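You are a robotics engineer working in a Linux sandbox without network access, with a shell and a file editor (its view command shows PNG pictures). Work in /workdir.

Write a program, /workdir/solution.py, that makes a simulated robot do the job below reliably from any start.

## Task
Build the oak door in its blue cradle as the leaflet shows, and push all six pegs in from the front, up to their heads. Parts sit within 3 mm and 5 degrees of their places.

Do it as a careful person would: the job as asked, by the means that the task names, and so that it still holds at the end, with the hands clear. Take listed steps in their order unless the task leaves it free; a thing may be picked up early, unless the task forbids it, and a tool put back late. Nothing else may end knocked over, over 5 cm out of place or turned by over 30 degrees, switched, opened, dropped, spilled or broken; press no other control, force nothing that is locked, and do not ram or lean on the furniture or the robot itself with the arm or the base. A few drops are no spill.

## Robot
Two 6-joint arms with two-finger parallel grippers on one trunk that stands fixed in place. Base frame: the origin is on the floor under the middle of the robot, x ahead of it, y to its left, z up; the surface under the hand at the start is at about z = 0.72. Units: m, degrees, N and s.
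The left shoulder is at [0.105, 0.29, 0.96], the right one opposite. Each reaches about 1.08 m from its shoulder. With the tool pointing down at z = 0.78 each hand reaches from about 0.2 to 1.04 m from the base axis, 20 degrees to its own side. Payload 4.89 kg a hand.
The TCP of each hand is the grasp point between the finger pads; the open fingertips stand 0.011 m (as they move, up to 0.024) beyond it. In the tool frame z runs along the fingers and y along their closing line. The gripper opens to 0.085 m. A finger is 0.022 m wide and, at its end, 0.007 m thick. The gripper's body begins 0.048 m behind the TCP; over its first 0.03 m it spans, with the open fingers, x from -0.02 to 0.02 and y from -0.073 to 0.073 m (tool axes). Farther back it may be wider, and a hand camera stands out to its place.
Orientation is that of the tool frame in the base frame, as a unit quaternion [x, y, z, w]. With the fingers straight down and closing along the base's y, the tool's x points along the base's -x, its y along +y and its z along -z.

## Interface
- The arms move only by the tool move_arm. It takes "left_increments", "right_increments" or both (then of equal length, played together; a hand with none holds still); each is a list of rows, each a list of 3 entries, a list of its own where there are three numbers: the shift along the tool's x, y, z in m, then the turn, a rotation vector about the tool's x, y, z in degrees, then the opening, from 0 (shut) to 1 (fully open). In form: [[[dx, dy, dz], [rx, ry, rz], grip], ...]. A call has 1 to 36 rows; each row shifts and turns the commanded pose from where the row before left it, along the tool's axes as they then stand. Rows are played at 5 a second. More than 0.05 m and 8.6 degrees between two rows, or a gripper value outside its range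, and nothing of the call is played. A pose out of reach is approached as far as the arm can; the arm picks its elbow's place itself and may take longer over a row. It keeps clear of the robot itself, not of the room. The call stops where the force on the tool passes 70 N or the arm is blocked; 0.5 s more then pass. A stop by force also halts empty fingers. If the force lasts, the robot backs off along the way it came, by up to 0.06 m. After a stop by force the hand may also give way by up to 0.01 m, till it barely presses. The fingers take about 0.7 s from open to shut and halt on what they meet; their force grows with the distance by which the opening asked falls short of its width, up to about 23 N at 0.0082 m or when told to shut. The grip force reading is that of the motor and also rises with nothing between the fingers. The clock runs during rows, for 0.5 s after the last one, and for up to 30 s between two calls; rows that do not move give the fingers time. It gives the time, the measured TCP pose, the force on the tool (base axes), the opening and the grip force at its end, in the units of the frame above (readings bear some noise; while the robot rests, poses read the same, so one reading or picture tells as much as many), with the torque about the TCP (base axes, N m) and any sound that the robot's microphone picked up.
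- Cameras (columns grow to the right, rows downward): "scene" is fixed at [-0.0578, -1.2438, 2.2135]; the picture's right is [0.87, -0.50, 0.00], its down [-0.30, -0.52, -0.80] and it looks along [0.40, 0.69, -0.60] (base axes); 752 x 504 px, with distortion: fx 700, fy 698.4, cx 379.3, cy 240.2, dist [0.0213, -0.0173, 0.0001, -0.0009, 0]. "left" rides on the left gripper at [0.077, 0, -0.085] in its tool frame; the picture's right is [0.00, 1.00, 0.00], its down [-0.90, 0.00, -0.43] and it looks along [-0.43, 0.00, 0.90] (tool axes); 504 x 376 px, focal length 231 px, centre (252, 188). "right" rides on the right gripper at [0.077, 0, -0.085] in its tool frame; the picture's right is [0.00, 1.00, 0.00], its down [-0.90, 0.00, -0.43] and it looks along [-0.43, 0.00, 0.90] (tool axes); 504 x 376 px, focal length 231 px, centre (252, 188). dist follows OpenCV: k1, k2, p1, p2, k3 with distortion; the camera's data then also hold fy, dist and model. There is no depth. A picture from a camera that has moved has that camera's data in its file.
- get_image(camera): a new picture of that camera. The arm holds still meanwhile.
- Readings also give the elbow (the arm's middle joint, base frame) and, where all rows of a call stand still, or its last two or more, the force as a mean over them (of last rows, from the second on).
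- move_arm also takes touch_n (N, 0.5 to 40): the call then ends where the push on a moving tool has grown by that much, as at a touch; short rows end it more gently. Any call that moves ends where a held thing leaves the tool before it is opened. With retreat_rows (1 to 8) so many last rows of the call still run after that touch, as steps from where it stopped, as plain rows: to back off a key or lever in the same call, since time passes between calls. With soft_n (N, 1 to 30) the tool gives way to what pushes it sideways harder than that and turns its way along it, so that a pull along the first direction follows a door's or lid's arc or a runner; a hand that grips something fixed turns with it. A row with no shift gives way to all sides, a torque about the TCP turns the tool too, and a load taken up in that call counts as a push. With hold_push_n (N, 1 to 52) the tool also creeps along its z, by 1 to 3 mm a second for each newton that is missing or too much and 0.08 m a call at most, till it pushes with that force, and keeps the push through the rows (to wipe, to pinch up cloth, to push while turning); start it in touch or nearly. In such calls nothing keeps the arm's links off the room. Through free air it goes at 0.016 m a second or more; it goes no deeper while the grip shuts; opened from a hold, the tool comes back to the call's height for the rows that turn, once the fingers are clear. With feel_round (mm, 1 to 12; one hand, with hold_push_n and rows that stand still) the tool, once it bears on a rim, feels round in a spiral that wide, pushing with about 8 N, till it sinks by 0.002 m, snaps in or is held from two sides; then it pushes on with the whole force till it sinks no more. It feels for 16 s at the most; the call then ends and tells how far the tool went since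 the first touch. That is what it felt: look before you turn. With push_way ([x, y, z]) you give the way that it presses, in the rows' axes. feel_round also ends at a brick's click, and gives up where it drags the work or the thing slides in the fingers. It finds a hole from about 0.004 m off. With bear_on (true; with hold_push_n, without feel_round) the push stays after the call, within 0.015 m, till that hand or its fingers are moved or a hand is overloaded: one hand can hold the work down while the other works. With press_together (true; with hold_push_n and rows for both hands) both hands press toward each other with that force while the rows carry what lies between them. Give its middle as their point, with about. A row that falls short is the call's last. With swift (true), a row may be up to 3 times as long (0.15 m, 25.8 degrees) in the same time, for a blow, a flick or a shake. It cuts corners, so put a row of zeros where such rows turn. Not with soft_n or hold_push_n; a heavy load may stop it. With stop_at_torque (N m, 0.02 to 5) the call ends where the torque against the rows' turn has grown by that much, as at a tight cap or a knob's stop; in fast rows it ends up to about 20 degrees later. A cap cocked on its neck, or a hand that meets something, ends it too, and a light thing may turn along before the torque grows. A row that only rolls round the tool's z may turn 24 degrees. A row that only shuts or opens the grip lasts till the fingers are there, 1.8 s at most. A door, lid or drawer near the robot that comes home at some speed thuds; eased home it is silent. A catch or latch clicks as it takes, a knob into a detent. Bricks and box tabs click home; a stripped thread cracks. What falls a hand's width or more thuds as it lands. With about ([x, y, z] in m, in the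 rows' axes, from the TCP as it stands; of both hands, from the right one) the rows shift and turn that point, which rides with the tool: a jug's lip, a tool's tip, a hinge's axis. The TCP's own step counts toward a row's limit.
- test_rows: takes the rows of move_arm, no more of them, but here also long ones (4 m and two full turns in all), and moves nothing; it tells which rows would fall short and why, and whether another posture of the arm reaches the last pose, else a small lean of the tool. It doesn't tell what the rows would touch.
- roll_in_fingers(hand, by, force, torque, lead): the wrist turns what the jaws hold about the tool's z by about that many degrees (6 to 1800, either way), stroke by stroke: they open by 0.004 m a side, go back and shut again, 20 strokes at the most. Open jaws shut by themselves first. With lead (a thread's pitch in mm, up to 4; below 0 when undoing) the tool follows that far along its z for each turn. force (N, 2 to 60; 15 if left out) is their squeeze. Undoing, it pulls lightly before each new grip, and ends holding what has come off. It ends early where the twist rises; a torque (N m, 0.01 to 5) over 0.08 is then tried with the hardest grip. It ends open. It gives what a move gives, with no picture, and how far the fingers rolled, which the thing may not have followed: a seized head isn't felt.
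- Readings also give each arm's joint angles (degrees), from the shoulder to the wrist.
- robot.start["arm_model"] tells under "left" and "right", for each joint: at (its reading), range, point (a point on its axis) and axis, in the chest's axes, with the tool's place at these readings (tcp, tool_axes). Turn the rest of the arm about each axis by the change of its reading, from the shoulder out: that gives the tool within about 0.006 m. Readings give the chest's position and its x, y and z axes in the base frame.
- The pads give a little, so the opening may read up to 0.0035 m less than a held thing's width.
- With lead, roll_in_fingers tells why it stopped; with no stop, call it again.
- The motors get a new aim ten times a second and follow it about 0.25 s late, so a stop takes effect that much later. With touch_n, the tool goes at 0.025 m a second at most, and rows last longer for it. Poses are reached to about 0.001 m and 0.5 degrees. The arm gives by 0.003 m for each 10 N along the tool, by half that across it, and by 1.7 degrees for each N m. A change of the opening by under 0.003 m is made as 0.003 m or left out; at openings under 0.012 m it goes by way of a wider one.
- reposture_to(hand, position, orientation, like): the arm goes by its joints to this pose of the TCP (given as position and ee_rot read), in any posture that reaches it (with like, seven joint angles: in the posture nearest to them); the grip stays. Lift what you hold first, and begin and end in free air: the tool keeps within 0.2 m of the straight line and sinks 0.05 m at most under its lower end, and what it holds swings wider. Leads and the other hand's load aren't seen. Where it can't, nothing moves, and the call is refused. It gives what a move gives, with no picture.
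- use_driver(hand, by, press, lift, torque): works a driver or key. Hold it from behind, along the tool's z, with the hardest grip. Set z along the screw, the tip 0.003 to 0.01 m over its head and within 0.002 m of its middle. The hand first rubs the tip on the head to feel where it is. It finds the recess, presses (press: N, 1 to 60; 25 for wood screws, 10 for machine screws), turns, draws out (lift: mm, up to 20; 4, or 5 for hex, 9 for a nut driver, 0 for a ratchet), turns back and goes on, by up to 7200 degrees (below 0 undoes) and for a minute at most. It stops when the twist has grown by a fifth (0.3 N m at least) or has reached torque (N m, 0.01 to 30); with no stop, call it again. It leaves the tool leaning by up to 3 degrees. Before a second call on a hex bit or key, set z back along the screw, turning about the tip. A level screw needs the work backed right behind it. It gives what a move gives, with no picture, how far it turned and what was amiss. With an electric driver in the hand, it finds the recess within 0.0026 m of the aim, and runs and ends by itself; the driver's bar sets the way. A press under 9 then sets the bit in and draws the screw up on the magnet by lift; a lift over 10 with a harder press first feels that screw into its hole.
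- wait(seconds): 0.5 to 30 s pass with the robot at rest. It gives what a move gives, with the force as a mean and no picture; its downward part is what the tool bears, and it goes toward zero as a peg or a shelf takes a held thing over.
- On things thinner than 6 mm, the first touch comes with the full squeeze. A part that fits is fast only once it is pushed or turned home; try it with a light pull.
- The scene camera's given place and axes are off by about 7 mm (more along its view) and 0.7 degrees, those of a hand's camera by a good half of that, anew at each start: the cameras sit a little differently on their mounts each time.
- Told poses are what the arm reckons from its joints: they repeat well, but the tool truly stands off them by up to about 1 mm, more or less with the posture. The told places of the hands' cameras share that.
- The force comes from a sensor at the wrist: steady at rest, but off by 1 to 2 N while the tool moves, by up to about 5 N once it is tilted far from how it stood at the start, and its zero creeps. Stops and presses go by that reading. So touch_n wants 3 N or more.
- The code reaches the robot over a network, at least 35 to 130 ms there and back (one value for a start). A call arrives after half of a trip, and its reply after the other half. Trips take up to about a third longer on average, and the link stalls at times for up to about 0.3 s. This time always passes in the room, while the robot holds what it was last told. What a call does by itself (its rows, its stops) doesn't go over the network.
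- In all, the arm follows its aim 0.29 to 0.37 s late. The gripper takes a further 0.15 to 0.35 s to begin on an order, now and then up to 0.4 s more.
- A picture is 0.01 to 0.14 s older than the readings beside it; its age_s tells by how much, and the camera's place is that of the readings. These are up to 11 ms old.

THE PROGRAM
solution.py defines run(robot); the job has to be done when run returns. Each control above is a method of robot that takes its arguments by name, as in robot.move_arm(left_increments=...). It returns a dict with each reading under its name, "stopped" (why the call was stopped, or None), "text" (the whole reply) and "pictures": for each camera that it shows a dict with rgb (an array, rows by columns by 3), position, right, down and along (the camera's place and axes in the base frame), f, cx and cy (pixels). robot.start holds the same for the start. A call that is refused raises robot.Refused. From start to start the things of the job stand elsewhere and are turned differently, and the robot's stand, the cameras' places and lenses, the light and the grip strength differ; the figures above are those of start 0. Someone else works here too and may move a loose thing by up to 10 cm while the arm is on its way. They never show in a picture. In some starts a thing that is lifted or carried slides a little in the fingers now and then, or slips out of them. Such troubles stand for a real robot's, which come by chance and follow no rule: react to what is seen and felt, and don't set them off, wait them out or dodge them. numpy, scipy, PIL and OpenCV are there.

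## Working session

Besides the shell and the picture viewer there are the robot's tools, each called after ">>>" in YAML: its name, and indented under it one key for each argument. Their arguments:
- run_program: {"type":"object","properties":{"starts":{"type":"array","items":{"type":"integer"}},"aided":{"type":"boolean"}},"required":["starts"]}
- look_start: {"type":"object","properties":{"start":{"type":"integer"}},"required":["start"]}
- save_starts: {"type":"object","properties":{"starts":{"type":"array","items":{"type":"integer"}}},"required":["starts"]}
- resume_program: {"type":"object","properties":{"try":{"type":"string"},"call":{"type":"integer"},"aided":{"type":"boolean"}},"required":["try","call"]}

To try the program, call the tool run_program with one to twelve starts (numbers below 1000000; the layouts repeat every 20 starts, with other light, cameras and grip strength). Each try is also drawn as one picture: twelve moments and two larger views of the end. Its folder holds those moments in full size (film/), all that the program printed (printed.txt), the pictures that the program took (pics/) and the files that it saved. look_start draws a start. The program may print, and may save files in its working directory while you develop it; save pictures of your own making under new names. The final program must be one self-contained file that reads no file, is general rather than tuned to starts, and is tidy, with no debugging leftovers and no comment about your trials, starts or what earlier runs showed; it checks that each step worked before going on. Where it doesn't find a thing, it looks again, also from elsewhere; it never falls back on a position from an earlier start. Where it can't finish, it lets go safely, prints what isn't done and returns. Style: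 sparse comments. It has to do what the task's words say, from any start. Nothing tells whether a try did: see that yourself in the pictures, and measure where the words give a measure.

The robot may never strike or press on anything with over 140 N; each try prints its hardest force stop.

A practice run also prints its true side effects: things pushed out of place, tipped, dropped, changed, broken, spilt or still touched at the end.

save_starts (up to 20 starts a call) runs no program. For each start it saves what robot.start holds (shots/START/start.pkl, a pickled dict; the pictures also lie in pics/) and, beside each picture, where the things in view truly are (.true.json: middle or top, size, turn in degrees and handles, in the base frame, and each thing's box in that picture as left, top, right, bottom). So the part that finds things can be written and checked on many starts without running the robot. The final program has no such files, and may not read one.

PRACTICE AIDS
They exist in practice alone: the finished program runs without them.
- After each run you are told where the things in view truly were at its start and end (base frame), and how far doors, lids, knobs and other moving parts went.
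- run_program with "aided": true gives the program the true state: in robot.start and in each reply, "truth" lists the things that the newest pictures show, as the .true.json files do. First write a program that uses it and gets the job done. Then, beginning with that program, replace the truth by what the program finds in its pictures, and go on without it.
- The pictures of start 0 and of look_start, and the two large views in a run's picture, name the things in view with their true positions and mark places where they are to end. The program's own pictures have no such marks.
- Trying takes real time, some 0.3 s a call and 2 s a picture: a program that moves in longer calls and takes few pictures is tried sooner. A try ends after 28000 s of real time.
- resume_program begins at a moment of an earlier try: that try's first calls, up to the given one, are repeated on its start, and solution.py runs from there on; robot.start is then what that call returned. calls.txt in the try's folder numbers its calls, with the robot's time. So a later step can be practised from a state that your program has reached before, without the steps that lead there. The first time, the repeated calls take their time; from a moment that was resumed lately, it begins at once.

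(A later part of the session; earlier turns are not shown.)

```bash
cd /workdir && cat src/h_job.py
```

```text
# ---------------------------------------------------------------- choosing grips

AROUND = [apply(turn(Z, yaw), X) for yaw in range(0, 360, 45)]
WAYS_OUT = [[48 * Z]] + [[reach * way + 8 * Z, reach * way + 48 * Z] for reach in (15, 40, 75) for way in AROUND]
ATTITUDES = [turn(Z, yaw) @ turn(Y, pitch) @ turn(X, roll)
             for yaw in range(0, 360, 30) for pitch in range(-90, 91, 30) for roll in range(0, 360, 30)]


def ranked(plans):
    return sorted((plan for plan in plans if plan.cost < np.inf), key=lambda plan: plan.cost)


class Planner(Bench):
    def way_out(self, part):
        """The offsets by which a part comes free of what holds it, or None where it is hemmed in."""
        for step in STEPS:
            off = apply(inv(self.cradle.pose), part.pose[:3, 3]) - step.pose[:3, 3]
            inside = norm(np.cross(off, step.out)) < 12 and -4 < off @ step.out < norm(step.way[-1])
            if inside and step.shape is part.shape:
                return [offset - step.out * (off @ step.out) for offset in step.way[::-1]]
        if self.racked(part):
            return [-38 * X - 2.5 * Z if part.shape is PEG else 48 * Z]
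        tall = [Body(LEAFLET, self.cradle.pose), *self.placed.values()]
        for way in sorted(WAYS_OUT, key=lambda way: -min(35, spacing(part.shape, [self.along(way[-1]) @ part.pose], tall))):
            offsets = np.linspace(0 * X, way[0], 5)[1:].tolist() + np.linspace(way[0], way[-1], 4).tolist()
            if spacing(part.shape, [self.along(offset) @ part.pose for offset in offsets], self.scene(part)) > -2.5:
                return way
        return None

    def lifting(self, part, tool, width, way):
        """The tool's poses along a way out; it goes higher by as much as the part droops once it is gripped."""
        gripped = tool @ squared(inv(tool) @ part.pose, width)
        droop = max(0, (part.corners() - apply(gripped, part.shape.corners))[:, 2].max() - 3)
        return [self.along(offset) @ tool for offset in way[:-1] + [way[-1] + droop * Z]]

    def effort(self, hand, poses, opening, part):
        """How awkward some tool poses at a part are for a hand; infinite where it can't take them."""
        qs = [hand.chain.joints(T) for T in poses]
        if any(q is None for q in qs):
            return np.inf
        spheres = hand.spheres(qs, opening)
        room = min(clearance(*spheres, self.obstacles(part)), gap(spheres, hand.other.parked) - 25)
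        if room < 0.5:
            return np.inf
        slack = np.minimum(qs - LIMITS[:, 0], LIMITS[:, 1] - qs).min(0)
        across = max(0, -poses[0][1, 3] * hand.chain.mirror[1])
        return max(0, 10 - room) / 4 + np.clip(25 - slack, 0, None).sum() / 8 + across / 300

    def pickings(self, part, plans):
        """Those of some plans by which a part can be taken from where it lies, easiest first."""
        way, found = self.way_out(part), []
        for plan in plans if way else []:
            pose = part.pose @ inv(plan.hold)
            if pose[2, 2] < 0.05:
                poses = [pose, pose @ shift(-STANDOFF * Z)] + self.lifting(part, pose, plan.width, way)
                effort = self.effort(plan.hand, poses, opening_for(part.shape, plan.width), part) + self.doubt()
                found.append(plan._replace(cost=plan.cost + effort))
        return ranked(found)

    def any_plans(self, shape, hands):
        return [Plan(option.cost, hand, option.hold, option.width) for hand in hands for option in any_grips(shape)]

    def seat(self, step, hold):
        """The tool's pose with the part home, or with the fingers at the door where they cover a peg's shaft."""
        proud = apply(inv(hold), box(11, 0, fingertip(10)))[:, 0].max() + 4 if step.shape is PEG else 0
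        return self.along(max(0, proud) * step.out) @ self.goal(step) @ inv(hold) if -8 < proud < 10 else None

    def seat_effort(self, hand, part, step, hold, width):
        seat = self.seat(step, hold)
        if seat is None or seat[2, 2] > -0.25:
            return np.inf
        way = [self.along(offset) @ self.goal(step) @ inv(hold) for offset in step.way]
        return self.effort(hand, [seat, seat @ shift(-STANDOFF * Z)] + way, opening_for(part.shape, width), part)

    def open_steps(self, part, steps):
        """The steps that take this part and that no other part is in the way of."""
        others = [other for other in self.loose if other is not part]
        return [step for step in steps if step.shape is part.shape and spacing(
            step.shape, [self.along(share * step.way[-1]) @ self.goal(step) for share in (0, 0.5, 1)], others) > 1]

    def seatings(self, hands, part, steps):
        """The grips with which a part can be brought to a seat, easiest first."""
        plans = []
        for (rank, step), hand, option in itertools.product(enumerate(steps), hands, GRIPS[part.shape]):
            hold = option.hold @ step.facing
            cost = 10 * rank + option.cost + self.seat_effort(hand, part, step, hold, option.width)
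            plans += [Plan(cost, hand, hold @ same, option.width) for same in SYMMETRY[part.shape]]
        return ranked({(p.hand, tuple(p.hold.round(2).flat)): p for p in ranked(plans)[::-1]}.values())

    def meeting(self, part, giving, takings, tries=6):
        """A plan for the taker and a pose of the part at which one hand can pass it to the other, or None."""
        margin = 2 * MARGIN[part.shape]
        middle = apply(self.cradle.pose, (-170, np.clip(-self.cradle.pose[1, 3], -330, 200), 0))

        def spheres(plan):
            balls = hand_balls(round(plan.width + margin))[0]
            centres = [apply(inv(plan.hold), balls[:, :3] - back * Z) for back in (0, 20, STANDOFF)]
            return np.vstack(centres), np.tile(balls[:, 3], 3)

        apart = (t for t in takings if t.hand is not giving.hand and gap(spheres(giving), spheres(t)) > 12)
        for taking in itertools.islice(apart, tries):
            both, options = (giving, taking), []
            for height, attitude in itertools.product((200, 300), ATTITUDES):
                pose = shift(middle + height * Z) @ attitude
                tools = [pose @ inv(plan.hold) for plan in both]
                if max(tool[2, 2] for tool in tools) > 0.1:
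                    continue
                qs = [[plan.hand.chain.joints(tool @ shift(-back * Z)) for back in (0, STANDOFF)]
                      for plan, tool in zip(both, tools)]
                if all(q is not None for q in qs[0] + qs[1]):
                    slack = np.minimum(qs - LIMITS[:, 0], LIMITS[:, 1] - qs).min()
                    options.append((min(slack, 35) - height / 20 - self.doubt(), pose, qs))
            for _, pose, qs in sorted(options, key=lambda option: -option[0])[:30]:
                arms = [plan.hand.spheres(q, plan.width + margin) for plan, q in zip(both, qs)]
                links = [plan.hand.chain.balls(q, ROUGH_HAND[3:]) for plan, q in zip(both, qs)]
                rooms = [clearance(*arm, self.obstacles(part)) for arm in arms]
                rooms += [spacing(part.shape, [pose], self.obstacles(part)), gap(arms[0], links[1]), gap(arms[1], links[0])]
                if min(rooms) > 30:
                    return taking, pose
        return None

    def resting_place(self, hand, steps):
        """An open place on the table for the held part, if possible one from which it can go straight to its seat."""
        part, options = hand.load, []
        for rest, yaw in itertools.product(QUARTER_TURNS, range(0, 90, 30)):
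            attitude = turn(Z, yaw) @ rest
            if (attitude @ inv(hand.hold))[2, 2] < -0.4:
                lo, hi = np.sort(apply(attitude, part.shape.corners), axis=0)[[0, -1]]
                for x, y in itertools.product(np.arange(-302 - lo[0], -60, 45), np.arange(-500 - lo[1], 500 - hi[1], 60)):
                    pose = self.cradle.pose @ shift(x, y, 6 - lo[2]) @ attitude
                    room = spacing(part.shape, [pose], self.scene(part))
                    toppling = 200 + abs(x + 140) + abs(y) / 4 if hi[2] > 30 else 0
                    cost = abs(pose[1, 3]) / 15 - min(room, 100) + toppling + 5 * self.doubt()
                    options += [(cost, pose @ inv(hand.hold))] * int(room > 15)
        opening, held = opening_for(part.shape, hand.width), part.pose
        easy = (T for _, T in sorted(options, key=lambda option: option[0])
                if self.effort(hand, [T, T @ shift(-STANDOFF * Z), shift(50 * Z) @ T], opening, part) < 6)
        tools, finals = list(itertools.islice(easy, 12)), self.seatings(self.hands, part, steps)
        for tool in tools:
            part.pose = shift(-6 * Z) @ tool @ hand.hold
            if self.pickings(part, finals):
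                tools = [tool]
                break
        part.pose = held
        if not tools:
            raise Trouble("there is no room to put the part down")
        return tools[0]

    def lie_of(self, panel):
        """A fallen panel's pose in the cradle's frame, x towards the door and z up, and its length along that x."""
        local = inv(self.cradle.pose) @ panel.pose
        turned = max((T for T in QUARTER_TURNS if abs(T[0, 2]) > 0.5), key=lambda T: (local @ T)[[0, 2], [0, 2]] @ (1, 9))
        return local @ turned, 2 * abs(turned[:3, 0]) @ PANEL.hi

    def openings(self, part):
        """The offsets by which a fallen part can slide to an open place on the table, the best first."""
        def room(offset, *shares):
            return spacing(part.shape, [self.along(share * offset) @ part.pose for share in shares], self.scene(part))

        corners = apply(inv(self.cradle.pose), part.corners())
        offsets = [reach * way for reach in (60, 170) for way in AROUND[2:7] if corners[:, 2].min() < 15]
        free = [offset for offset in offsets if (corners + offset)[:, 0].min() > -300 and room(offset, 1) > 8
                and room(offset, 0.2, 0.4, 0.6, 0.8) > min(0, room(offset, 0)) - 1.5]
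        return sorted(free, key=lambda offset: norm(offset) + offset[0] / 3 - min(60, room(offset, 1)))

    def shoves(self, part, offset):
        """Paths in the cradle's frame along which the shut fingertips would push a part by an offset."""
        lie, way, balls = Body(part.shape, inv(self.cradle.pose) @ part.pose), offset / norm(offset), hand_balls(1)[0]
        heights = [height for height in (3, 15, 30) if height < lie.corners()[:, 2].max() - 5]
        edge = np.cross(way, Z) * np.ptp(lie.corners() @ np.cross(way, Z)) / 2
        for aside, height, lean, yaw in itertools.product((0, -0.5, 0.5), heights, (0, 15, 30, 45), (0, 90)):
            tool = turn(Y, 180 - lean) @ turn(Z, yaw)
            middle = lie.pose[:3, 3] + aside * edge - apply(tool, fingertip(1) * Z)
            tool = shift(*middle[:2], height - (apply(tool, balls[:, :3])[:, 2] - balls[:, 3]).min()) @ tool
            touching = (way * back for back in range(-200, 0, 3)
                        if clearance(apply(tool, balls[:, :3]) + way * back, balls[:, 3], [lie]) < 5)
            for start in itertools.islice(touching, 1):
                yield [shift(start + more) @ tool for more in (50 * Z, 0, offset / 2, offset + 5 * way)]

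    def easiest(self, part, opening, path):
        """The hand that best takes a path given in the cradle's frame, with its poses, or None."""
        options = [(hand, self.cradle.pose @ np.array(path) @ flip) for hand in self.hands for flip in SYMMETRY[STILE]]
        costs = [self.effort(hand, poses, opening, part) + self.doubt() for hand, poses in options]
        return options[np.argmin(costs)] if min(costs) < np.inf else None


# ---------------------------------------------------------------- handling parts

LANE = -110


class Handler(Planner):
    def pick(self, part, plan):
        hand, giver = plan.hand, self.holder()
        if not giver:
            self.park(hand.other)
        self.move(hand, part.pose @ inv(plan.hold) @ shift(-STANDOFF * Z), opening_for(part.shape, plan.width))
        before, scene, views = part.pose, self.scene(), [hand.look()]
        if giver:
            views.append(giver.look())
            self.find_in_fingers(giver, views)
        elif part.shape is STILE:
            hand.claim = [hand.chain.joints(part.pose @ inv(plan.hold))]
            views += filter(None, [self.glance(hand.other, part.pose[:3, 3], 0, 38, 330)])
            hand.claim = []
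            snap(views, part, scene, lattice((0, 110), 1), part.pose, 0.01)
        snap(views, part, scene, lattice((6, 6), 1), reluctance=0.05)
        fit(views, {part: (1.5, 0.5)}, scene, reaches=COARSE[1:], arm_error=(0.2, 0.04))
        if giver:
            giver.hold = inv(giver.pose) @ part.pose
        if support(views, part, scene)[0] < 0.27 or abs(part.corners() - apply(before, part.shape.corners)).max() > 12:
            raise Trouble("the part isn't where it was")
        grasp = part.pose @ inv(plan.hold)
        hand.slide(grasp @ shift(-0.75 * STANDOFF * Z), 6)
        hand.aim = between(hand.aim, hand.pose, 0.6)
        hand.slide(grasp, 5, touch_n=8)
        self.take(part, plan)

    def take(self, part, plan):
        """Closes the fingers on a part and lifts it free."""
        hand, giver, opening = plan.hand, self.holder(), plan.hand.opening
        way = self.way_out(part) or WAYS_OUT[0]
        if norm((hand.pose - part.pose @ inv(plan.hold))[:3, 3]) < 4:
            hand.set_opening(0)
        slant = np.sqrt(1.001 - abs(plan.hold[1, :3]).max() ** 2)
        if not -7.5 < hand.width - plan.width < 2 + 14 * slant or hand.width < 6:
            hand.set_opening(opening)
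            hand.back_off()
            raise Trouble("the fingers didn't close on the part")
        if giver:
            self.release(giver)
        lifting = self.lifting(part, hand.aim, plan.width, way)
        hand.load, hand.hold = part, squared(inv(hand.pose) @ part.pose, plan.width)
        if giver:
            return self.park(giver)
        self.park(hand.other)
        for pose in lifting:
            if hand.slide(pose, 6, touch_n=20):
                self.release(hand)
                raise Trouble("the part didn't come free")

    def release(self, hand):
        opening = opening_for(hand.load.shape, hand.width)
        hand.load = None
        hand.set_opening(opening)
        hand.back_off()

    def find_in_fingers(self, hand, views):
        """Searches the ways in which a part can slide between the pads; gives how firmly its pose is then known."""
        part, pads = hand.load, hand.pose @ shift((fingertip(hand.width) - 8) * Z)
        step = np.degrees(2 / norm(part.shape.hi))
        slides = lattice((30, 0, 30, 0, 12), (2, 1, 2, 1, step, 1))
        slides[:, [0, 2]] -= 2 * np.round(9 * pads[2, [0, 2]])
        part.pose = hand.pose @ hand.hold
        others = self.scene(part)
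        if snap(views, part, others, slides, pads, 0.1) < 0.45:
            swung = [Body(part.shape, pads @ turn(Y, angle) @ inv(pads) @ part.pose) for angle in range(-60, 61, 20)]
< truncated lines 260-309 >
...et in self.openings(part) for path in self.shoves(part, offset))
        found = next(filter(None, (self.easiest(part, 1, path) for path in paths)), None)
        if found:
            hand, (above, start, _, end) = found
            self.hover(hand, 0, above)
            if hand.slide(start, 5, touch_n=5):
                raise Trouble("the fingertips didn't get behind the part")
            hand.slide(end, 4, touch_n=12)
            part.pose = shift((hand.pose - start)[:3, 3]) @ part.pose
            self.take_stock()
        return bool(found)

    def rake(self, panel):
        """Draws a fallen panel off the cradle by the edge of its raised field; tells whether it could be tried."""
        lie, length = self.lie_of(panel)
        draw = (apply(inv(self.cradle.pose), panel.corners())[:, 0].max() - PLATE_FRONT + 12) / max(lie[0, 0], 0.7)
        lean = turn(Z, np.degrees(np.arctan2(lie[1, 0], lie[0, 0]))) @ pad_at(35, 0, 1)
        points = apply(lie, [(length / 2 - 10, 0, 40), (length / 2 - 10, 0, 8), (length / 2 - 10 - draw, 0, 7)])
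        found = self.easiest(panel, 1, [shift(point) @ lean for point in points])
        drawn = self.along(-draw * X) @ panel.pose
        if not found or spacing(PANEL, [drawn], [part for part in self.loose if part is not panel]) < 0:
            return False
        hand, (above, start, end) = found
        self.feel_down(hand, 0, above, start)
        hand.slide(end @ inv(start) @ hand.aim, 3, touch_n=15)
        self.take_stock()
        return True

    def tip_up(self, panel):
        """Pushes a flat panel against the cradle, tips it up on one pad and takes it; tells whether it could be tried."""
        lie, length = self.lie_of(panel)
        behind = apply(inv(self.cradle.pose), panel.corners())[:, 0].min() - 7
        pivot, (arc, raised) = shift(PLATE_FRONT, np.clip(lie[1, 3], -170, 170), 5.4), tipping_arc(length)
        path = [shift(behind, lie[1, 3], height) @ pad_at(18, 2.5, WIDE) for height in (45, 5.4)]
        found = self.easiest(panel, WIDE, path + [pivot @ T for T in arc])
        if not found:
            return False
        hand, (above, start, *arc) = found
        self.feel_down(hand, WIDE, above, start)
        level = shift((hand.aim - start)[2, 3] * Z + 0.7 * Z)
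        hand.slide(level @ start, 2)
        hand.slide(level @ self.along(25 * X) @ arc[0], 3, touch_n=6)
        short = (hand.aim - arc[0])[:3, 3] @ self.cradle.pose[:3, 0] + 2
        if abs(short) > 4 or lie[0, 0] < 0.98:
            self.take_stock()
            return True
        level = level @ self.along(short * X)
        hand.follow([hand.aim] + [level @ T for T in arc], 4)
        panel.pose = level @ self.cradle.pose @ pivot @ raised @ inv(self.cradle.pose @ lie) @ panel.pose
        self.take(panel, Plan(0, hand, inv(hand.aim) @ panel.pose, 14))
        return True


# ---------------------------------------------------------------- the job

AIMS = [(0, 0), (0, 0), (0, 1.5), (0, -1.5), (1.5, 0), (-1.5, 0)]


class Job(Handler):
    def fetch(self, steps):
        """Picks up a part for one of these steps, if possible with a grip that takes it to its seat."""
        def turn_of(part):
            wanted = [step.shape for step in steps].index(part.shape)
            in_seat = any(norm((part.pose - self.goal(step))[:3, 3]) < 30 for step in steps)
            return not in_seat, wanted, part.pose[0, 3] - part.pose[1, 3] / 9

        parts = [p for p in self.loose if p.pose[2, 3] > 0 and any(p.shape is step.shape for step in steps)]
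        finals = {}
        for part in sorted(parts, key=turn_of):
            finals[part] = self.seatings(self.hands, part, self.open_steps(part, steps))
            for plan in self.pickings(part, finals[part]):
                return self.pick(part, plan)
        for part in filter(finals.get, finals):
            plans = self.pickings(part, self.any_plans(part.shape, self.hands))
            passable = (plan for plan in plans[:60] if part.shape is not PEG and self.meeting(part, plan, finals[part]))
            for plan in itertools.chain(passable, plans):
                return self.pick(part, plan)
        if not any(self.free_up(part) for part in finals):
            raise Trouble(f"no hand can take a part for the {steps[0].name}")

    def free_up(self, part):
        """Does something about a part that no hand can take as it lies; tells whether there was anything to try."""
        if part.shape is PANEL:
            on_cradle = apply(inv(self.cradle.pose), part.corners())[:, 0].max() > PLATE_FRONT + 2
            if self.rake(part) if on_cradle else self.tip_up(part):
                return True
        near = {other: spacing(other.shape, [other.pose], [part]) for other in self.loose if other is not part}
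        for other in sorted(near, key=near.get):
            if near[other] < 75 and other.shape is not PEG:
                for plan in self.pickings(other, self.any_plans(other.shape, self.hands)):
                    self.pick(other, plan)
                    return True
        return self.shove(part)

    def over(self, hand, step, offset):
        return self.along(offset) @ self.goal(step) @ inv(hand.hold)

    def witness(self, hand, point):
        """This hand's view of a point of its load and the other hand's, which looks along the closing line."""
        sideways = abs(hand.pose[:3, 1] @ self.cradle.pose[:3, 1]) > 0.7
        way = (76 * hand.chain.mirror[1], 22, 200) if sideways else (0, 20, 260)
        screens = self.scene(hand.load) + [Body(hand_shape(round(hand.width)), hand.pose)]
        other = self.glance(hand.other, point, *way, screens)
        hand.claim = []
        return [hand.look()] + [other] * bool(other)

    def locate(self, hand, views):
        """Measures the held part against the door; tells how far it is from where it was thought to be."""
        part, before = hand.load, hand.load.corners()
        if self.measure(views, part, self.find_in_fingers(hand, views)) < 0.2:
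            raise Trouble("the part doesn't show in the fingers")
        turn_right(views, part, self.scene())
        hand.hold = inv(hand.pose) @ part.pose
        return abs(part.corners() - before).max()

    def line_up(self, hand, step):
        if step.shape is PEG:
            return self.line_up_peg(hand, step)
        for _ in range(3):
            self.carry(hand, self.over(hand, step, step.way[0]))
            seat = self.seat(step, hand.hold)
            hand.claim = [q for q in map(hand.chain.joints, (seat, seat @ shift(-STANDOFF * Z))) if q is not None]
            foot = hand.load.pose[:3, 3] - (abs(step.out) @ step.shape.hi - 3) * step.out
            if self.locate(hand, self.witness(hand, foot)) < 5 or not self.can_seat(hand, step):
                break

    def line_up_peg(self, hand, step):
        """A peg shows poorly against the door, so it is measured against the bare table first."""
        peg = hand.load
        spots = [self.cradle.pose @ shift(x, step.pose[1, 3] + y, 25)
                 for y, x in itertools.product(sorted(range(-320, 321, 40), key=abs), (-180, -230))]
        bare = [T @ inv(hand.hold) for T in spots if spacing(PEG, [T, T @ shift(65, 0, -20)], self.scene(peg)) > 40]
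        easy = next((T for T in bare if self.effort(hand, [T], 20, peg) < 5 + self.doubt()), None)
        if easy is None:
            raise Trouble("there is no bare table to look at the peg against")
        self.move(hand, easy)
        if trace_peg(hand.look(), peg) < 2:
            raise Trouble("the peg doesn't show in the fingers")
        hand.hold = inv(hand.pose) @ peg.pose
        if self.can_seat(hand, step):
            self.carry(hand, self.over(hand, step, step.way[0]))
            view = hand.look()
            self.measure([view])
            hand.hold = inv(hand.pose) @ view.hand.pose @ hand.hold

    def can_seat(self, hand, step):
        return self.seat_effort(hand, hand.load, step, hand.hold, hand.width) < np.inf

    def place(self, hand, step):
        """Lines the held part up by eye and pushes it home; after a miss it backs off and looks again."""
        part = hand.load
        for offset in AIMS:
            self.line_up(hand, step)
            if not self.can_seat(hand, step):
                return
            home = self.insert(hand, step, offset @ np.array([Y, np.cross(step.out, Y)]))
            if home and step.shape is PEG:
                return self.press_home(hand, step)
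            if home and self.looks_seated(hand, step):
                self.release(hand)
                return self.check(step, part)
            for point in step.way[::-1]:
                pose = self.over(hand, step, point)
                if (pose - hand.pose)[:3, 3] @ self.along(step.out)[:3, 3] > -3:
                    hand.slide(pose, 5, touch_n=20)
        raise Trouble(f"the {step.name} doesn't go in")

    def insert(self, hand, step, aside):
        *way, last = [self.over(hand, step, point + aside) for point in step.way]
        if any(hand.slide(pose, 4, touch_n=6) for pose in way):
            return False
        hand.settle(last, self.along(8 * step.out)[:3, 3], 0.6 if step.shape is PEG else 1)
        seat, out = self.seat(step, hand.hold), self.along(step.out)[:3, 3]

        def short():
            return out @ (hand.pose - seat)[:3, 3] + step.sway

        def push(force):
            return hand.slide(shift(-(short() + 3 + step.sway / 2) * out) @ hand.aim, 2.5, touch_n=force)

        home = 9.5 if step.shape is PEG else 3.5
        push(6)
        if step.shape is PEG and short() > 17:
            return False
        # Each stop leaves the hand where the chamfers have steered it, so a new push goes on from there.
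        for force in (10, 13, 13) if short() > home or step.shape is PEG else ():
            if not push(force) or short() < home:
                break
        if short() > home and step.shape is not PEG:
            hand.play([hand.aim] * 3, hold_push_n=10, feel_round=3, push_way=(-out @ hand.aim[:3, :3]).tolist())
            hand.aim = hand.pose
            push(12)
        return short() < home

    def press_home(self, hand, step):
        """Lets go of a peg in its hole, presses on it with the shut fingertips and counts it if it feels home."""
        peg, hand.load, out = hand.load, None, self.along(step.out)[:3, 3]
        hand.set_opening(opening_for(PEG, hand.width))
        corner = min(apply(hand.aim, box(11, 0, fingertip(0))), key=out.dot)
        home = shift(apply(self.goal(step), PEG.lo * X) - corner) @ hand.aim
        hand.slide(shift(16 * out) @ home, 6)
        hand.set_opening(0)
        for force in (14, 24):
            hand.slide(shift(-(10 + step.sway) * out) @ home, 2.5, touch_n=force)
            # The fingertips' round corners sink in a little.
            proud = out @ (hand.pose - home)[:3, 3] + step.sway + 1.5
            if proud < 2.5:
                break
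        hand.slide(shift(12 * out) @ home, 4)
        hand.back_off()
        peg.pose = shift(proud * out) @ self.goal(step) if proud > -4 else NOWHERE
        if not -4 < proud < 3:
            raise Trouble(f"the {step.name} isn't home")
        self.count(step, peg)

    def looks_seated(self, hand, step):
        """Whether the part has come along with the hand, so that it is safe to let go."""
        self.locate(hand, [hand.look(), hand.other.look()])
        return norm((hand.load.pose - self.goal(step))[:3, 3]) < 6

    def check(self, step, part):
        """Counts a step as done if its part shows in its seat."""
        part.pose, views = self.goal(step), [hand.look() for hand in self.hands]
        snap(views, part, self.scene(), np.outer(range(-1, 16), np.r_[step.out, 0, 0, 0]), self.cradle.pose, 0.02)
        if self.measure(views, part, (2, 0.6)) < 0.25:
            raise Trouble(f"the {step.name} doesn't show in its place")
        turn_right(views, part, self.scene())
        off = (part.corners() - apply(self.goal(step), part.shape.corners)) @ self.cradle.pose[:3, :3]
        if (off @ step.out).max() > (4.8 if step.shape is PANEL else 3.3) or abs(off).max() > 5.5:
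            raise Trouble(f"the {step.name} isn't home")
        self.count(step, part)

    def count(self, step, part):
        self.loose.remove(part)
        self.placed[step], self.setbacks = part, 0

    def advance(self, steps):
        """Does the next thing that one of these steps needs."""
        hand = self.holder()
        if hand is None:
            return self.fetch(steps)
        part = hand.load
        steps = self.open_steps(part, steps)
        for step in steps:
            effort, same = min(((self.seat_effort(hand, part, step, hand.hold @ same, hand.width), same)
                                for same in SYMMETRY[part.shape]), key=lambda option: option[0])
            if effort < np.inf:
                hand.hold, part.pose = hand.hold @ same, part.pose @ same
                return self.place(hand, step)
        if not (steps and part.shape is not PEG and self.hand_over(hand, steps)):
            self.setbacks += 1
            self.set_down(hand, steps)

    def recover(self, steps):
        """Finds out how things stand after a setback; a part that keeps giving trouble is put down."""
        hand = self.holder()
        if hand:
            part, around = hand.load, self.obstacles(hand.load)
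            if min(spacing(part.shape, [part.pose], around), hand.rooms([hand.angles], around)[0]) < 5:
                hand.slide(shift(25 * Z) @ hand.aim, 4, touch_n=6)
            if self.setbacks % 3 == 0:
                self.set_down(hand, steps)
            elif part.shape is not PEG:
                self.locate(hand, self.witness(hand, part.pose[:3, 3]))
        if not self.holder():
            self.take_stock()

    def build(self):
        troubled = False
        for _ in range(150):
            steps = self.due()
            if not steps:
                return
            try:
                (self.recover if troubled else self.advance)(steps)
                troubled = False
            except Trouble:
                troubled, self.setbacks = True, self.setbacks + 1
                if self.setbacks > 14:
                    raise

    def finish(self):
        """Puts down whatever is held and takes the hands away, as far as that can be done."""
        for action, hand in itertools.product((self.put_away, self.withdraw, self.park), self.hands):
            with suppress(Trouble, self.robot.Refused):
                action(hand)

    def put_away(self, hand):
        if hand.load:
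            self.set_down(hand)


def run(robot):
    job = Job(robot)
    try:
        job.survey()
        job.build()
    except (Trouble, robot.Refused) as trouble:
        print("Stopped:", trouble)
    job.finish()
    left = [step.name for step in STEPS if step not in job.placed]
    print("Not done: " + ", ".join(left) if left else "The door is built and all six pegs are in.")
```

```bash
cd /workdir && cat src/a_shapes.py src/f_steps.py
```

```text
"""Builds the oak door in its cradle. Lengths are in mm and angles in degrees."""
import itertools
from collections import namedtuple
from contextlib import suppress
from functools import cached_property, lru_cache

import cv2
import numpy as np
from scipy.linalg import block_diag
from scipy.ndimage import gaussian_filter1d
from scipy.sparse.csgraph import dijkstra
from scipy.spatial import ConvexHull
from scipy.spatial.distance import cdist
from scipy.spatial.transform import Rotation

X, Y, Z = np.eye(3)
inv = np.linalg.inv
norm = np.linalg.norm


class Trouble(Exception):
    """A step did not work out."""


# ---------------------------------------------------------------- geometry

def shift(*v):
    T = np.eye(4)
    T[:3, 3] = np.ravel(v)
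    return T


def turn(axis, angle=1.0):
    T = np.eye(4)
    T[:3, :3] = Rotation.from_rotvec(np.multiply(axis, angle), degrees=True).as_matrix()
    return T


def frame(origin, x, y, z):
    T = shift(origin)
    T[:3, :3] = Rotation.from_matrix(np.c_[x, y, z]).as_matrix()
    return T


def twist(v):
    """The pose for a shift and a rotation vector, or for each row of them."""
    v = np.asarray(v, float)
    T = np.tile(np.eye(4), v.shape[:-1] + (1, 1))
    T[..., :3, :3], T[..., :3, 3] = Rotation.from_rotvec(v[..., 3:], degrees=True).as_matrix(), v[..., :3]
    return T


def untwist(T):
    return np.r_[T[:3, 3], Rotation.from_matrix(T[:3, :3]).as_rotvec(degrees=True)]


def between(A, B, share):
    return A @ twist(untwist(inv(A) @ B) * share)


def apply(T, points):
    return np.asarray(points) @ T[..., :3, :3].swapaxes(-1, -2) + (T[:3, 3] if T.ndim == 2 else T[:, None, :3, 3])


def span(v):
    return (-v, v) if np.isscalar(v) else sorted(v)


def box(x, y, z, chamfer=0):
    lo, hi = np.transpose([span(x), span(y), span(z)])
    signs = np.array(list(itertools.product((-1, 1), repeat=3)))
    cuts = chamfer * (1 - np.eye(3)) if chamfer else [0]
    return np.vstack([(lo + hi) / 2 + signs * ((hi - lo) / 2 - cut) for cut in cuts])


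def ring(x, y, z, radius, sides=10):
    a = np.linspace(0, 2 * np.pi, sides + 1)
    radius = radius / np.cos(np.pi / sides)
    return np.c_[np.full(sides + 1, x), y + radius * np.cos(a), z + radius * np.sin(a)]


class Shape:
    """A union of convex solids, with its edges cut into short pieces for fitting to pictures."""

    def __init__(self, solids, lines=(), bounds=None, piece=8, edged=None, profile=()):
        hulls = [ConvexHull(s) for s in solids]
        planes = [np.unique(h.equations.round(6), axis=0) for h in hulls]
        self.planes = np.array([np.resize(p, (max(map(len, planes)), 4)) for p in planes])
        self.bounds = np.array([[b.min(0), b.max(0)] for b in bounds or solids])
        self.lo, self.hi = self.bounds[:, 0].min(0), self.bounds[:, 1].max(0)
        self.corners, self.length = box(*zip(self.lo, self.hi)), np.eye(3)[self.hi.argmax()]
        self.crate = np.r_[np.c_[np.eye(3), -self.hi], np.c_[-np.eye(3), self.lo]][None]
        ends = [h.points[np.delete(h.simplices[a], k)]
                for h in hulls[:edged] for a, others in enumerate(h.neighbors) for k, b in enumerate(others)
                if a < b and h.equations[a, :3] @ h.equations[b, :3] < 0.95]
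        cut = self.cut([e for e in ends if norm(e[1] - e[0]) > 3.9], piece)
        if len(cut):
            cut = cut[np.unique(cut[:, 0].round(1), axis=0, return_index=True)[1]]
            cut = cut[self.creased(cut[:, 0], cut[:, 1])]
        drawn = self.cut([line[i:i + 2] for line in lines for i in range(len(line) - 1)], piece)
        rings = [ring(x, 0, 0, radius, 16)[1:] for x, radius in profile]
        turned = self.cut([end for a, b in zip(rings, rings[1:]) for end in zip(a, b)], piece)
        self.points, self.steps = np.concatenate([cut, drawn, turned]).transpose(1, 0, 2)
        # A line along a turned surface shows only where the eye grazes it.
        normals = np.cross(turned[:, 1], np.cross(turned[:, 0], X))
        self.normals = np.r_[np.zeros((len(cut) + len(drawn), 3)), normals / norm(normals, axis=1, keepdims=True)]

    @staticmethod
    def cut(ends, piece):
        out = []
        for a, b in np.array(ends, float):
            n = max(1, round(norm(b - a) / piece))
            out += [(a + (b - a) * (i + 0.5) / n, (b - a) / n) for i in range(n)]
        return np.reshape(out, (-1, 2, 3))

    def creased(self, points, steps):
        u = np.cross(steps, (0.53, 0.31, 0.79))
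        v = np.cross(steps, u)
        u, v = (0.3 * w / norm(w, axis=1, keepdims=True) for w in (u, v))
        filled = sum(self.holds(points + np.cos(a) * u + np.sin(a) * v) for a in np.arange(24) * np.pi / 12 + 0.05)
        return (filled < 23) & (abs(filled - 12) > 1)

    @cached_property
    def skin(self):
        """Points spread over the faces of the bounds, and their normals scaled by the area that each stands for."""
        points, areas = [], []
        for (lo, hi), axis, side in itertools.product(self.bounds, range(3), SIDES):
            counts = np.where(np.eye(3)[axis], 1, np.clip((hi - lo) // 9, 2, 8)).astype(int)
            shares = (np.indices(counts).reshape(3, -1).T + 0.5) / counts
            shares[:, axis] = side > 0
            normal = side * np.eye(3)[axis]
            for point in lo + shares * (hi - lo):
                if not ((self.bounds[:, 0] < point + normal) & (point + normal < self.bounds[:, 1])).all(1).any():
                    points.append(point)
                    areas.append(normal * np.delete((hi - lo) / counts, axis).prod())
        return np.array(points), np.array(areas)

    @cached_property
    def dots(self):
        """Points all through the bounds, close enough together to tell whether something touches them."""
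        axes = [[np.linspace(a, b, int((b - a) // 10) + 2) for a, b in zip(lo, hi)] for lo, hi in self.bounds]
        return np.vstack([list(itertools.product(*each)) for each in axes])

    def holds(self, points):
        return ((self.planes[..., :3] @ points.T + self.planes[..., 3:]).max(1) < 1e-3).any(0).astype(int)

    def hides(self, eye, points):
        hit = np.ones(len(points), bool)
        for planes in (self.crate, self.planes):
            start = (planes[..., :3] @ eye + planes[..., 3] + 0.1)[..., None]
            rate = planes[..., :3] @ (points[hit] - eye).T
            inward = rate < -1e-9
            t = -start / np.where(inward, rate, np.maximum(rate, 1e-9))
            hit[hit] = (np.where(inward, t, 0).max(1).clip(0) < np.where(inward, 1, t).min(1).clip(None, 1)).any(0)
        return hit


class Body:
    def __init__(self, shape, pose):
        self.shape, self.pose = shape, pose

    def corners(self):
        return apply(self.pose, self.shape.corners)


def hidden(eye, points, bodies):
    hit = np.zeros(len(points), bool)
    for body in bodies:
        into = inv(body.pose)
        hit[~hit] = body.shape.hides(apply(into, eye), apply(into, points[~hit]))
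    return hit


# ---------------------------------------------------------------- the kit
# In every part's frame x runs through the door, y along it and z up; a peg points along x.

PITCH = 157.5
JOINTS = (PITCH, 0, -PITCH)
SIDES = (-1, 1)
PLATE_FRONT = -44.7


def cradle_shape():
    solids = [box(44.7, 214.7, (0, 11.6))]
    for s in SIDES:
        solids += [box(30, (58 * s, 102 * s), (11.6, 50)), box(20, (181 * s, 200 * s), (8, 68), 3)]
        solids += [box((11.4 * t, 30 * t), (58 * s, 102 * s), (47, 84), 3) for t in SIDES]
    return Shape(solids)


def stile_shape():
    solids = [box(4.3, 180, (-22.5, -9))]
    for s in SIDES:
        solids += [box((4.3 * s, 11 * s), 180, 22.5), box(4.3, (14.4 * s, (PITCH - 14.4) * s), (-9, 14.5)),
                   box(4.3, ((PITCH + 14.4) * s, 180 * s), (-9, 14.5))]
    return Shape(solids, [ring(11 * s, y, 5.5, 3.9) for s in SIDES for y in JOINTS], [box(11, 180, 22.5)])


def rail_shape(grooves):
    solids = [box(4.3, (-14, 14 if grooves == 2 else 22.5), 65)]
    for s in SIDES:
        solids += [box((4.3 * s, 11 * s), 22.5, 65),
                   np.vstack([box(4, 14, (65 * s, 91 * s)), box(2, 11.2, (91 * s, 95 * s))])]
    holes = [ring(4 * s, 0, 82 * t, 4.5) for s in SIDES for t in SIDES]
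    return Shape(solids, holes, [box(11, 22.5, 65), box(4, 14, 95)])


def peg_shape():
    profile = [(-2.5, 3.6), (12.5, 3.6), (19.5, 2.1)]
    shaft = np.vstack([ring(x, 0, 0, radius - 0.3, 8) for x, radius in profile])
    return Shape([box((-19.5, -2.5), 5, 5), shaft], [ring(19.5, 0, 0, 2, 6)], piece=4, edged=1, profile=profile)


CRADLE = cradle_shape()
STILE = stile_shape()
END_RAIL = rail_shape(1)
CENTRE_RAIL = rail_shape(2)
PANEL = Shape([box(3.8, 63, 72.5, 2.2), box(7, 41, 52.5, 3.1)])
PEG = peg_shape()
PEG_HEAD = Shape([box((-19.5, -2.5), 5, 5)], piece=5)
PLATE = Shape([box(45, 215, (0, 14))])

# What holds a part before it is picked, in that part's frame.
RAIL_RACK = Shape([box((4.5 * s, 20 * s), 38, (-103, -65)) for s in SIDES], edged=0)
PANEL_RACK = Shape([box((4.5 * s, 14 * s), 72, (-78, -55)) for s in SIDES], edged=0)
PEG_BLOCK = Shape([box((-2.5, 22), 20, (-33, 12))], edged=0)

TABLE = Shape([box(900, 900, (-100, 0))], edged=0)
LEAFLET = Shape([box((x, 500), (-900, 60), (0, z)) for x, z in ((85, 80), (110, 160), (145, 290))], edged=0)
UNSEEN = Shape([box(900, 900, (0, 215))], edged=0)

QUARTER_TURNS = twist(np.c_[np.zeros((24, 3)), Rotation.create_group("O").as_rotvec(degrees=True)])
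HALF_TURNS = [turn(axis, 180) for axis in (X, Y, Z)]
SYMMETRY = {STILE: [np.eye(4), HALF_TURNS[2]], END_RAIL: [np.eye(4), HALF_TURNS[1]],
            CENTRE_RAIL: [np.eye(4)] + HALF_TURNS, PANEL: [np.eye(4)] + HALF_TURNS,
            PEG: [turn(X, a) for a in (0, 90, 180, 270)]}

# The mouths of holes and grooves, each with the way from its middle to its rim.
GROOVES = [[((0, 22.5 * s, z), 7.6 * X) for z in range(-50, 51, 20)] for s in SIDES]
HOLLOWS = {END_RAIL: GROOVES[0], CENTRE_RAIL: GROOVES[0] + GROOVES[1],
           STILE: [((11 * s, y, 5.5), 9 * Y) for s in SIDES for y in JOINTS]
           + [((0, y, 22.5), 7.6 * X) for y in range(-150, 151, 60)]}


# ---------------------------------------------------------------- grips and steps

Grip = namedtuple("Grip", "cost hold width")
Plan = namedtuple("Plan", "cost hand hold width")
UPRIGHT, WIDE = np.eye(4), 80
MARGIN = {STILE: 9, END_RAIL: 8, CENTRE_RAIL: 8, PANEL: 7, PEG: 6}


def grip(cost, axis, point, approach, flip, width, depth):
    """Fingers that close along the axis and reach past the point by depth; hold is the part in the tool frame."""
    tcp = point - approach * (fingertip(width) - depth)
    return Grip(cost, inv(frame(tcp, np.cross(axis * flip, approach), axis * flip, approach)), width)


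def from_above(axis, lean):
    return apply(turn(axis, lean), -Z)


def grips_through(cost, height, width, depth):
    return [grip(cost + abs(lean) / 20, X, height * Z, from_above(X, lean), flip, width, depth)
            for lean in (0, -12, 12, -24, 24, -35, 35, -45, 45) for flip in SIDES]


def peg_grip(cost, lean, corner):
    """The leading corner of the pads lies at a point of the head, and the camera sees the tip beyond it."""
    return Grip(cost, shift(-11 * X) @ grip(cost, Y, corner, from_above(Y, lean), 1, 10, 0).hold, 10)


def grips_round(axis, width, points, depth=3, cost=0):
    across = np.roll(axis, 1)
    return [grip(cost + norm(point) / 60, axis, np.array(point), apply(turn(axis, angle), across), flip, width, depth)
            for point in points for angle in range(0, 360, 15) for flip in SIDES]


def grips_under_rim():
    """Grips that come in at a slant, with one finger under a panel's overhanging rim."""
    options = []
    for y, z, angle in itertools.product((-55, -28, 0, 28, 55), (-64, -32, 0, 32, 64), range(0, 360, 30)):
        inward = apply(turn(X, angle), Y)
        if (abs((0, y, z) - 10.5 * inward) > PANEL.hi).any():
            for slant, flip in itertools.product((-35, -25, -15, 15, 25, 35), SIDES):
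                axis, approach = apply(turn(np.cross(X, inward), slant), [X, inward])
                options.append(grip(2 + abs(slant) / 10, axis, np.array((0, y, z)), approach, flip, 13, 7))
    return options


def grips_on_lying_peg(cost, skew, width, point, most):
    """The pads end just above what the peg lies on, whichever side of it is up; they close askew of its y."""
    axis, options = apply(turn(Z, skew), Y), []
    for lean, side, flip in itertools.product((0, 10, 20, 30, 45, 60, 72), SIDES, SIDES):
        approach = from_above(axis, side * lean)
        ahead = 11 * approach * (1, 1, 0)
        hold = grip(0, axis, point + ahead + (norm(ahead) - 3) * Z, approach, flip, width, 0).hold
        options += [Grip(cost + lean / 20, hold @ same, width) for same in SYMMETRY[PEG] if lean <= most]
    return options


def roomy(shape, grips):
    """The grips that keep the palm and knuckles off the part."""
    def room(option):
        balls, fingers = hand_balls(round(option.width))
        return clearance(balls[fingers:, :3], balls[fingers:, 3], [Body(shape, option.hold)])

    return [option for option in grips if room(option) > 3]


RAIL_GRIPS = grips_through(3, 48, 22, 14) + [
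    grip(abs(lean + 30) / 20 + (flip < 0) + (height > 50) / 2, Y, height * Z, from_above(Y, lean), flip, 45, 14)
    for lean in range(-70, 31, 10) for flip in SIDES for height in (46, 54)]
PEG_GRIPS = [peg_grip(abs(lean + 26) / 5, lean, -6.5 * X) for lean in (-22, -26, -31, -36)]
PEG_GRIPS += [peg_grip(5, lean, (-4.5, 0, height)) for lean, height in ((-22, 4.4), (-26, 5.8))]

# Grips with which a part goes to its seat, for a part that faces as the door does.
GRIPS = {shape: roomy(shape, grips) for shape, grips in (
    (STILE, grips_through(0, 7, 22, 14)), (END_RAIL, RAIL_GRIPS), (CENTRE_RAIL, RAIL_GRIPS), (PEG, PEG_GRIPS),
    (PANEL, grips_through(0, 28, 14, 11) + grips_through(0.3, 40, 14, 11) + grips_through(1.5, 63, 7.6, 8)))}


@lru_cache(None)
def any_grips(shape):
    """Grips that only have to lift a part, however it lies."""
    if shape is STILE:
        points = [y * Y for y in (0, -25, 25, -45, 45, -70, 70)]
        shallow = [(0, y, z) for y in (0, -60, 60, -110, 110) for z in (-14, 14)]
        return roomy(shape, grips_round(X, 22, points) + grips_round(Z, 45, points) + grips_round(X, 22, shallow, cost=2))
    if shape is PANEL:
        points = [(0, 0, z) for z in (-30, 30)] + [(0, y, z) for y in (-22, 22) for z in (-30, 0, 30)]
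        rim = [(0, y, z) for y in (-52, 0, 52) for z in (-62, 0, 62) if y or z]
        return roomy(shape, grips_round(X, 14, points, 6) + grips_round(X, 7.6, rim, 6) + grips_under_rim())
    if shape is PEG:
        ways = [(abs(skew) / 7, skew, 10 + abs(skew) / 5, x * X, 90) for skew in range(-40, 41, 20) for x in (-11, -6)]
        ways += [(4 + abs(skew) / 7 + abs(y) / 3, 90 + skew, 39, (abs(skew) / 3, y, 0), 10 if y else 90)
                 for skew in (0, -15, 15) for y in (0, -6, 6)]
        standing = grips_round(Y, 10, [-11 * X], 2, 4) + grips_round(Z, 10, [-11 * X], 2, 4)
        return sum((grips_on_lying_peg(*way) for way in ways), standing)
    points, tenons = [z * Z for z in (0, -25, 25, -50, 50)], [z * Z for z in (-80, 80)]
    shallow = [(0, y, z) for y in (-14, 14) for z in (0, -50, 50)]
    return roomy(shape, grips_round(X, 22, points) + grips_round(Y, 45, points) + grips_round(X, 22, shallow, cost=2)
                 + grips_round(X, 8, tenons) + grips_round(Y, 28, tenons))


def squared(hold, width):
    """The pads turn a part square and centre it between them."""
    axis = hold[:3, abs(hold[1, :3]).argmax()]
    pads = shift((fingertip(width) - 7) * Z)
    tilt = Rotation.align_vectors([Y], [axis * np.sign(axis[1])])[0].as_rotvec(degrees=True)
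    hold = pads @ turn(tilt) @ inv(pads) @ hold
    return shift(-hold[1, 3] * Y) @ hold


def opening_for(shape, width):
    return min(OPEN, width + 2 * MARGIN[shape])


def pad_at(lean, depth, width):
    """The tool leaning back from a point that lies on its lower pad, by depth short of the tip."""
    approach = from_above(Y, -lean)
    closing = np.cross(approach, Y)
    return inv(grip(0, closing, closing * width / 2, approach, 1, width, depth).hold)


def tipping_arc(length):
    """Tool poses that swing a lying panel up about its far edge, and the panel's lie once they close on it."""
    rises = np.linspace(0, 35, 15)
    arc = [shift(apply(turn(Y, rise), (2 - length) * X)) @ pad_at(lean, 2.5, WIDE)
           for rise, lean in zip(rises, np.interp(rises, (0, 20, 35), (18, 22, 30)))]
    grasp = shift(apply(turn(Y, 55), (42 - length) * X - 7 * Z)) @ pad_at(35, 0, 14)
    return arc + [grasp], turn(Y, 55) @ shift(-length / 2 * X)


class Step:
    """The way runs from where the part is lined up by eye to just before it meets its hosts.

    Sway is how far the hosts give before they bear.
    """

    def __init__(self, name, shape, place, way, hosts=(), facing=UPRIGHT, sway=0):
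        self.name, self.shape, self.way, self.hosts, self.facing, self.sway = name, shape, way, hosts, facing, sway
        self.pose, self.out = shift(place) @ facing, way[-1] / norm(way[-1])


def leaflet():
    """The leaflet's stages; the steps within one may be taken in any order."""
    lower = Step("lower stile", STILE, 72.5 * Z, [60 * Z, 41 * Z])
    rails = [Step(f"{name} rail", shape, y * Y + 160 * Z, [53 * Z, 35 * Z], [lower], facing)
             for name, shape, y, facing in zip(("left", "centre", "right"), (END_RAIL, CENTRE_RAIL, END_RAIL), JOINTS,
                                               (UPRIGHT, UPRIGHT, HALF_TURNS[2]))]
    panels = [Step(f"{name} panel", PANEL, y * Y + 159.5 * Z, [147 * Z - 32 * X, 145 * Z - 14 * X, 144 * Z], hosts)
              for name, y, hosts in (("left", PITCH / 2, rails[:2]), ("right", -PITCH / 2, rails[1:]))]
    upper = Step("upper stile", STILE, 247.5 * Z, [55 * Z, 35 * Z], rails, HALF_TURNS[1])
    pegs = [[Step(f"{row} {name} peg", PEG, y * Y + z * Z - 8.5 * X, [-38 * X, -26 * X], [host], sway=sway)
             for name, y in zip(("left", "centre", "right"), JOINTS)]
            for row, z, host, sway in (("lower", 78, lower, 0), ("upper", 242, upper, 10))]
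    return [[lower], [rails[0], rails[2], rails[1]], panels, [upper], *pegs]


STAGES = leaflet()
STEPS = sum(STAGES, [])

# Kinds of part as they are laid out: count, variants (shape, resting pose), yaws, search reach.
STOCK = [
    (2, [(STILE, shift(22.5 * Z) @ HALF_TURNS[1]), (STILE, shift(22.5 * Z))], np.arange(-90, 90, 2), 8),
    (3, [(END_RAIL, shift(103 * Z)), (END_RAIL, shift(103 * Z) @ HALF_TURNS[2])], [0], 20),
    (6, [(PEG_HEAD, shift(33 * Z) @ turn(Y, -4))], [0], 8),
    (2, [(PANEL, shift(78.5 * Z))], [0], 24)]
RACKS = {END_RAIL: RAIL_RACK, CENTRE_RAIL: RAIL_RACK, PANEL: PANEL_RACK, PEG: PEG_BLOCK}

# Each hand's views of the table: the point looked at, heading, dip and distance.
SIGHTS = [[((-70, 230, 60), -75, 45, 380), ((-90, 130, 40), -35, 55, 400),
           ((-80, 0, 30), 0, 68, 390), ((-70, -60, 30), 30, 52, 420)],
          [((-70, -300, 50), 75, 45, 380), ((-90, -200, 30), 40, 55, 400),
           ((-90, -280, 30), 0, 60, 360), ((-70, -90, 30), 5, 52, 430)]]
WIDER = [[((40, 200, 30), -50, 72, 430), ((-120, 400, 30), -10, 70, 420)],
         [((30, -120, 30), 35, 75, 450), ((-90, -440, 30), -5, 70, 420)]]
NUDGES = sorted(itertools.product((0, -12, 12, -24, 24, -40, 40), (0, -8, 8, -16, 18), (0, 40, 90, 150, 210)),
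                key=lambda n: abs(n[0]) / 14 + abs(n[1]) / 8 + n[2] / 60)
```

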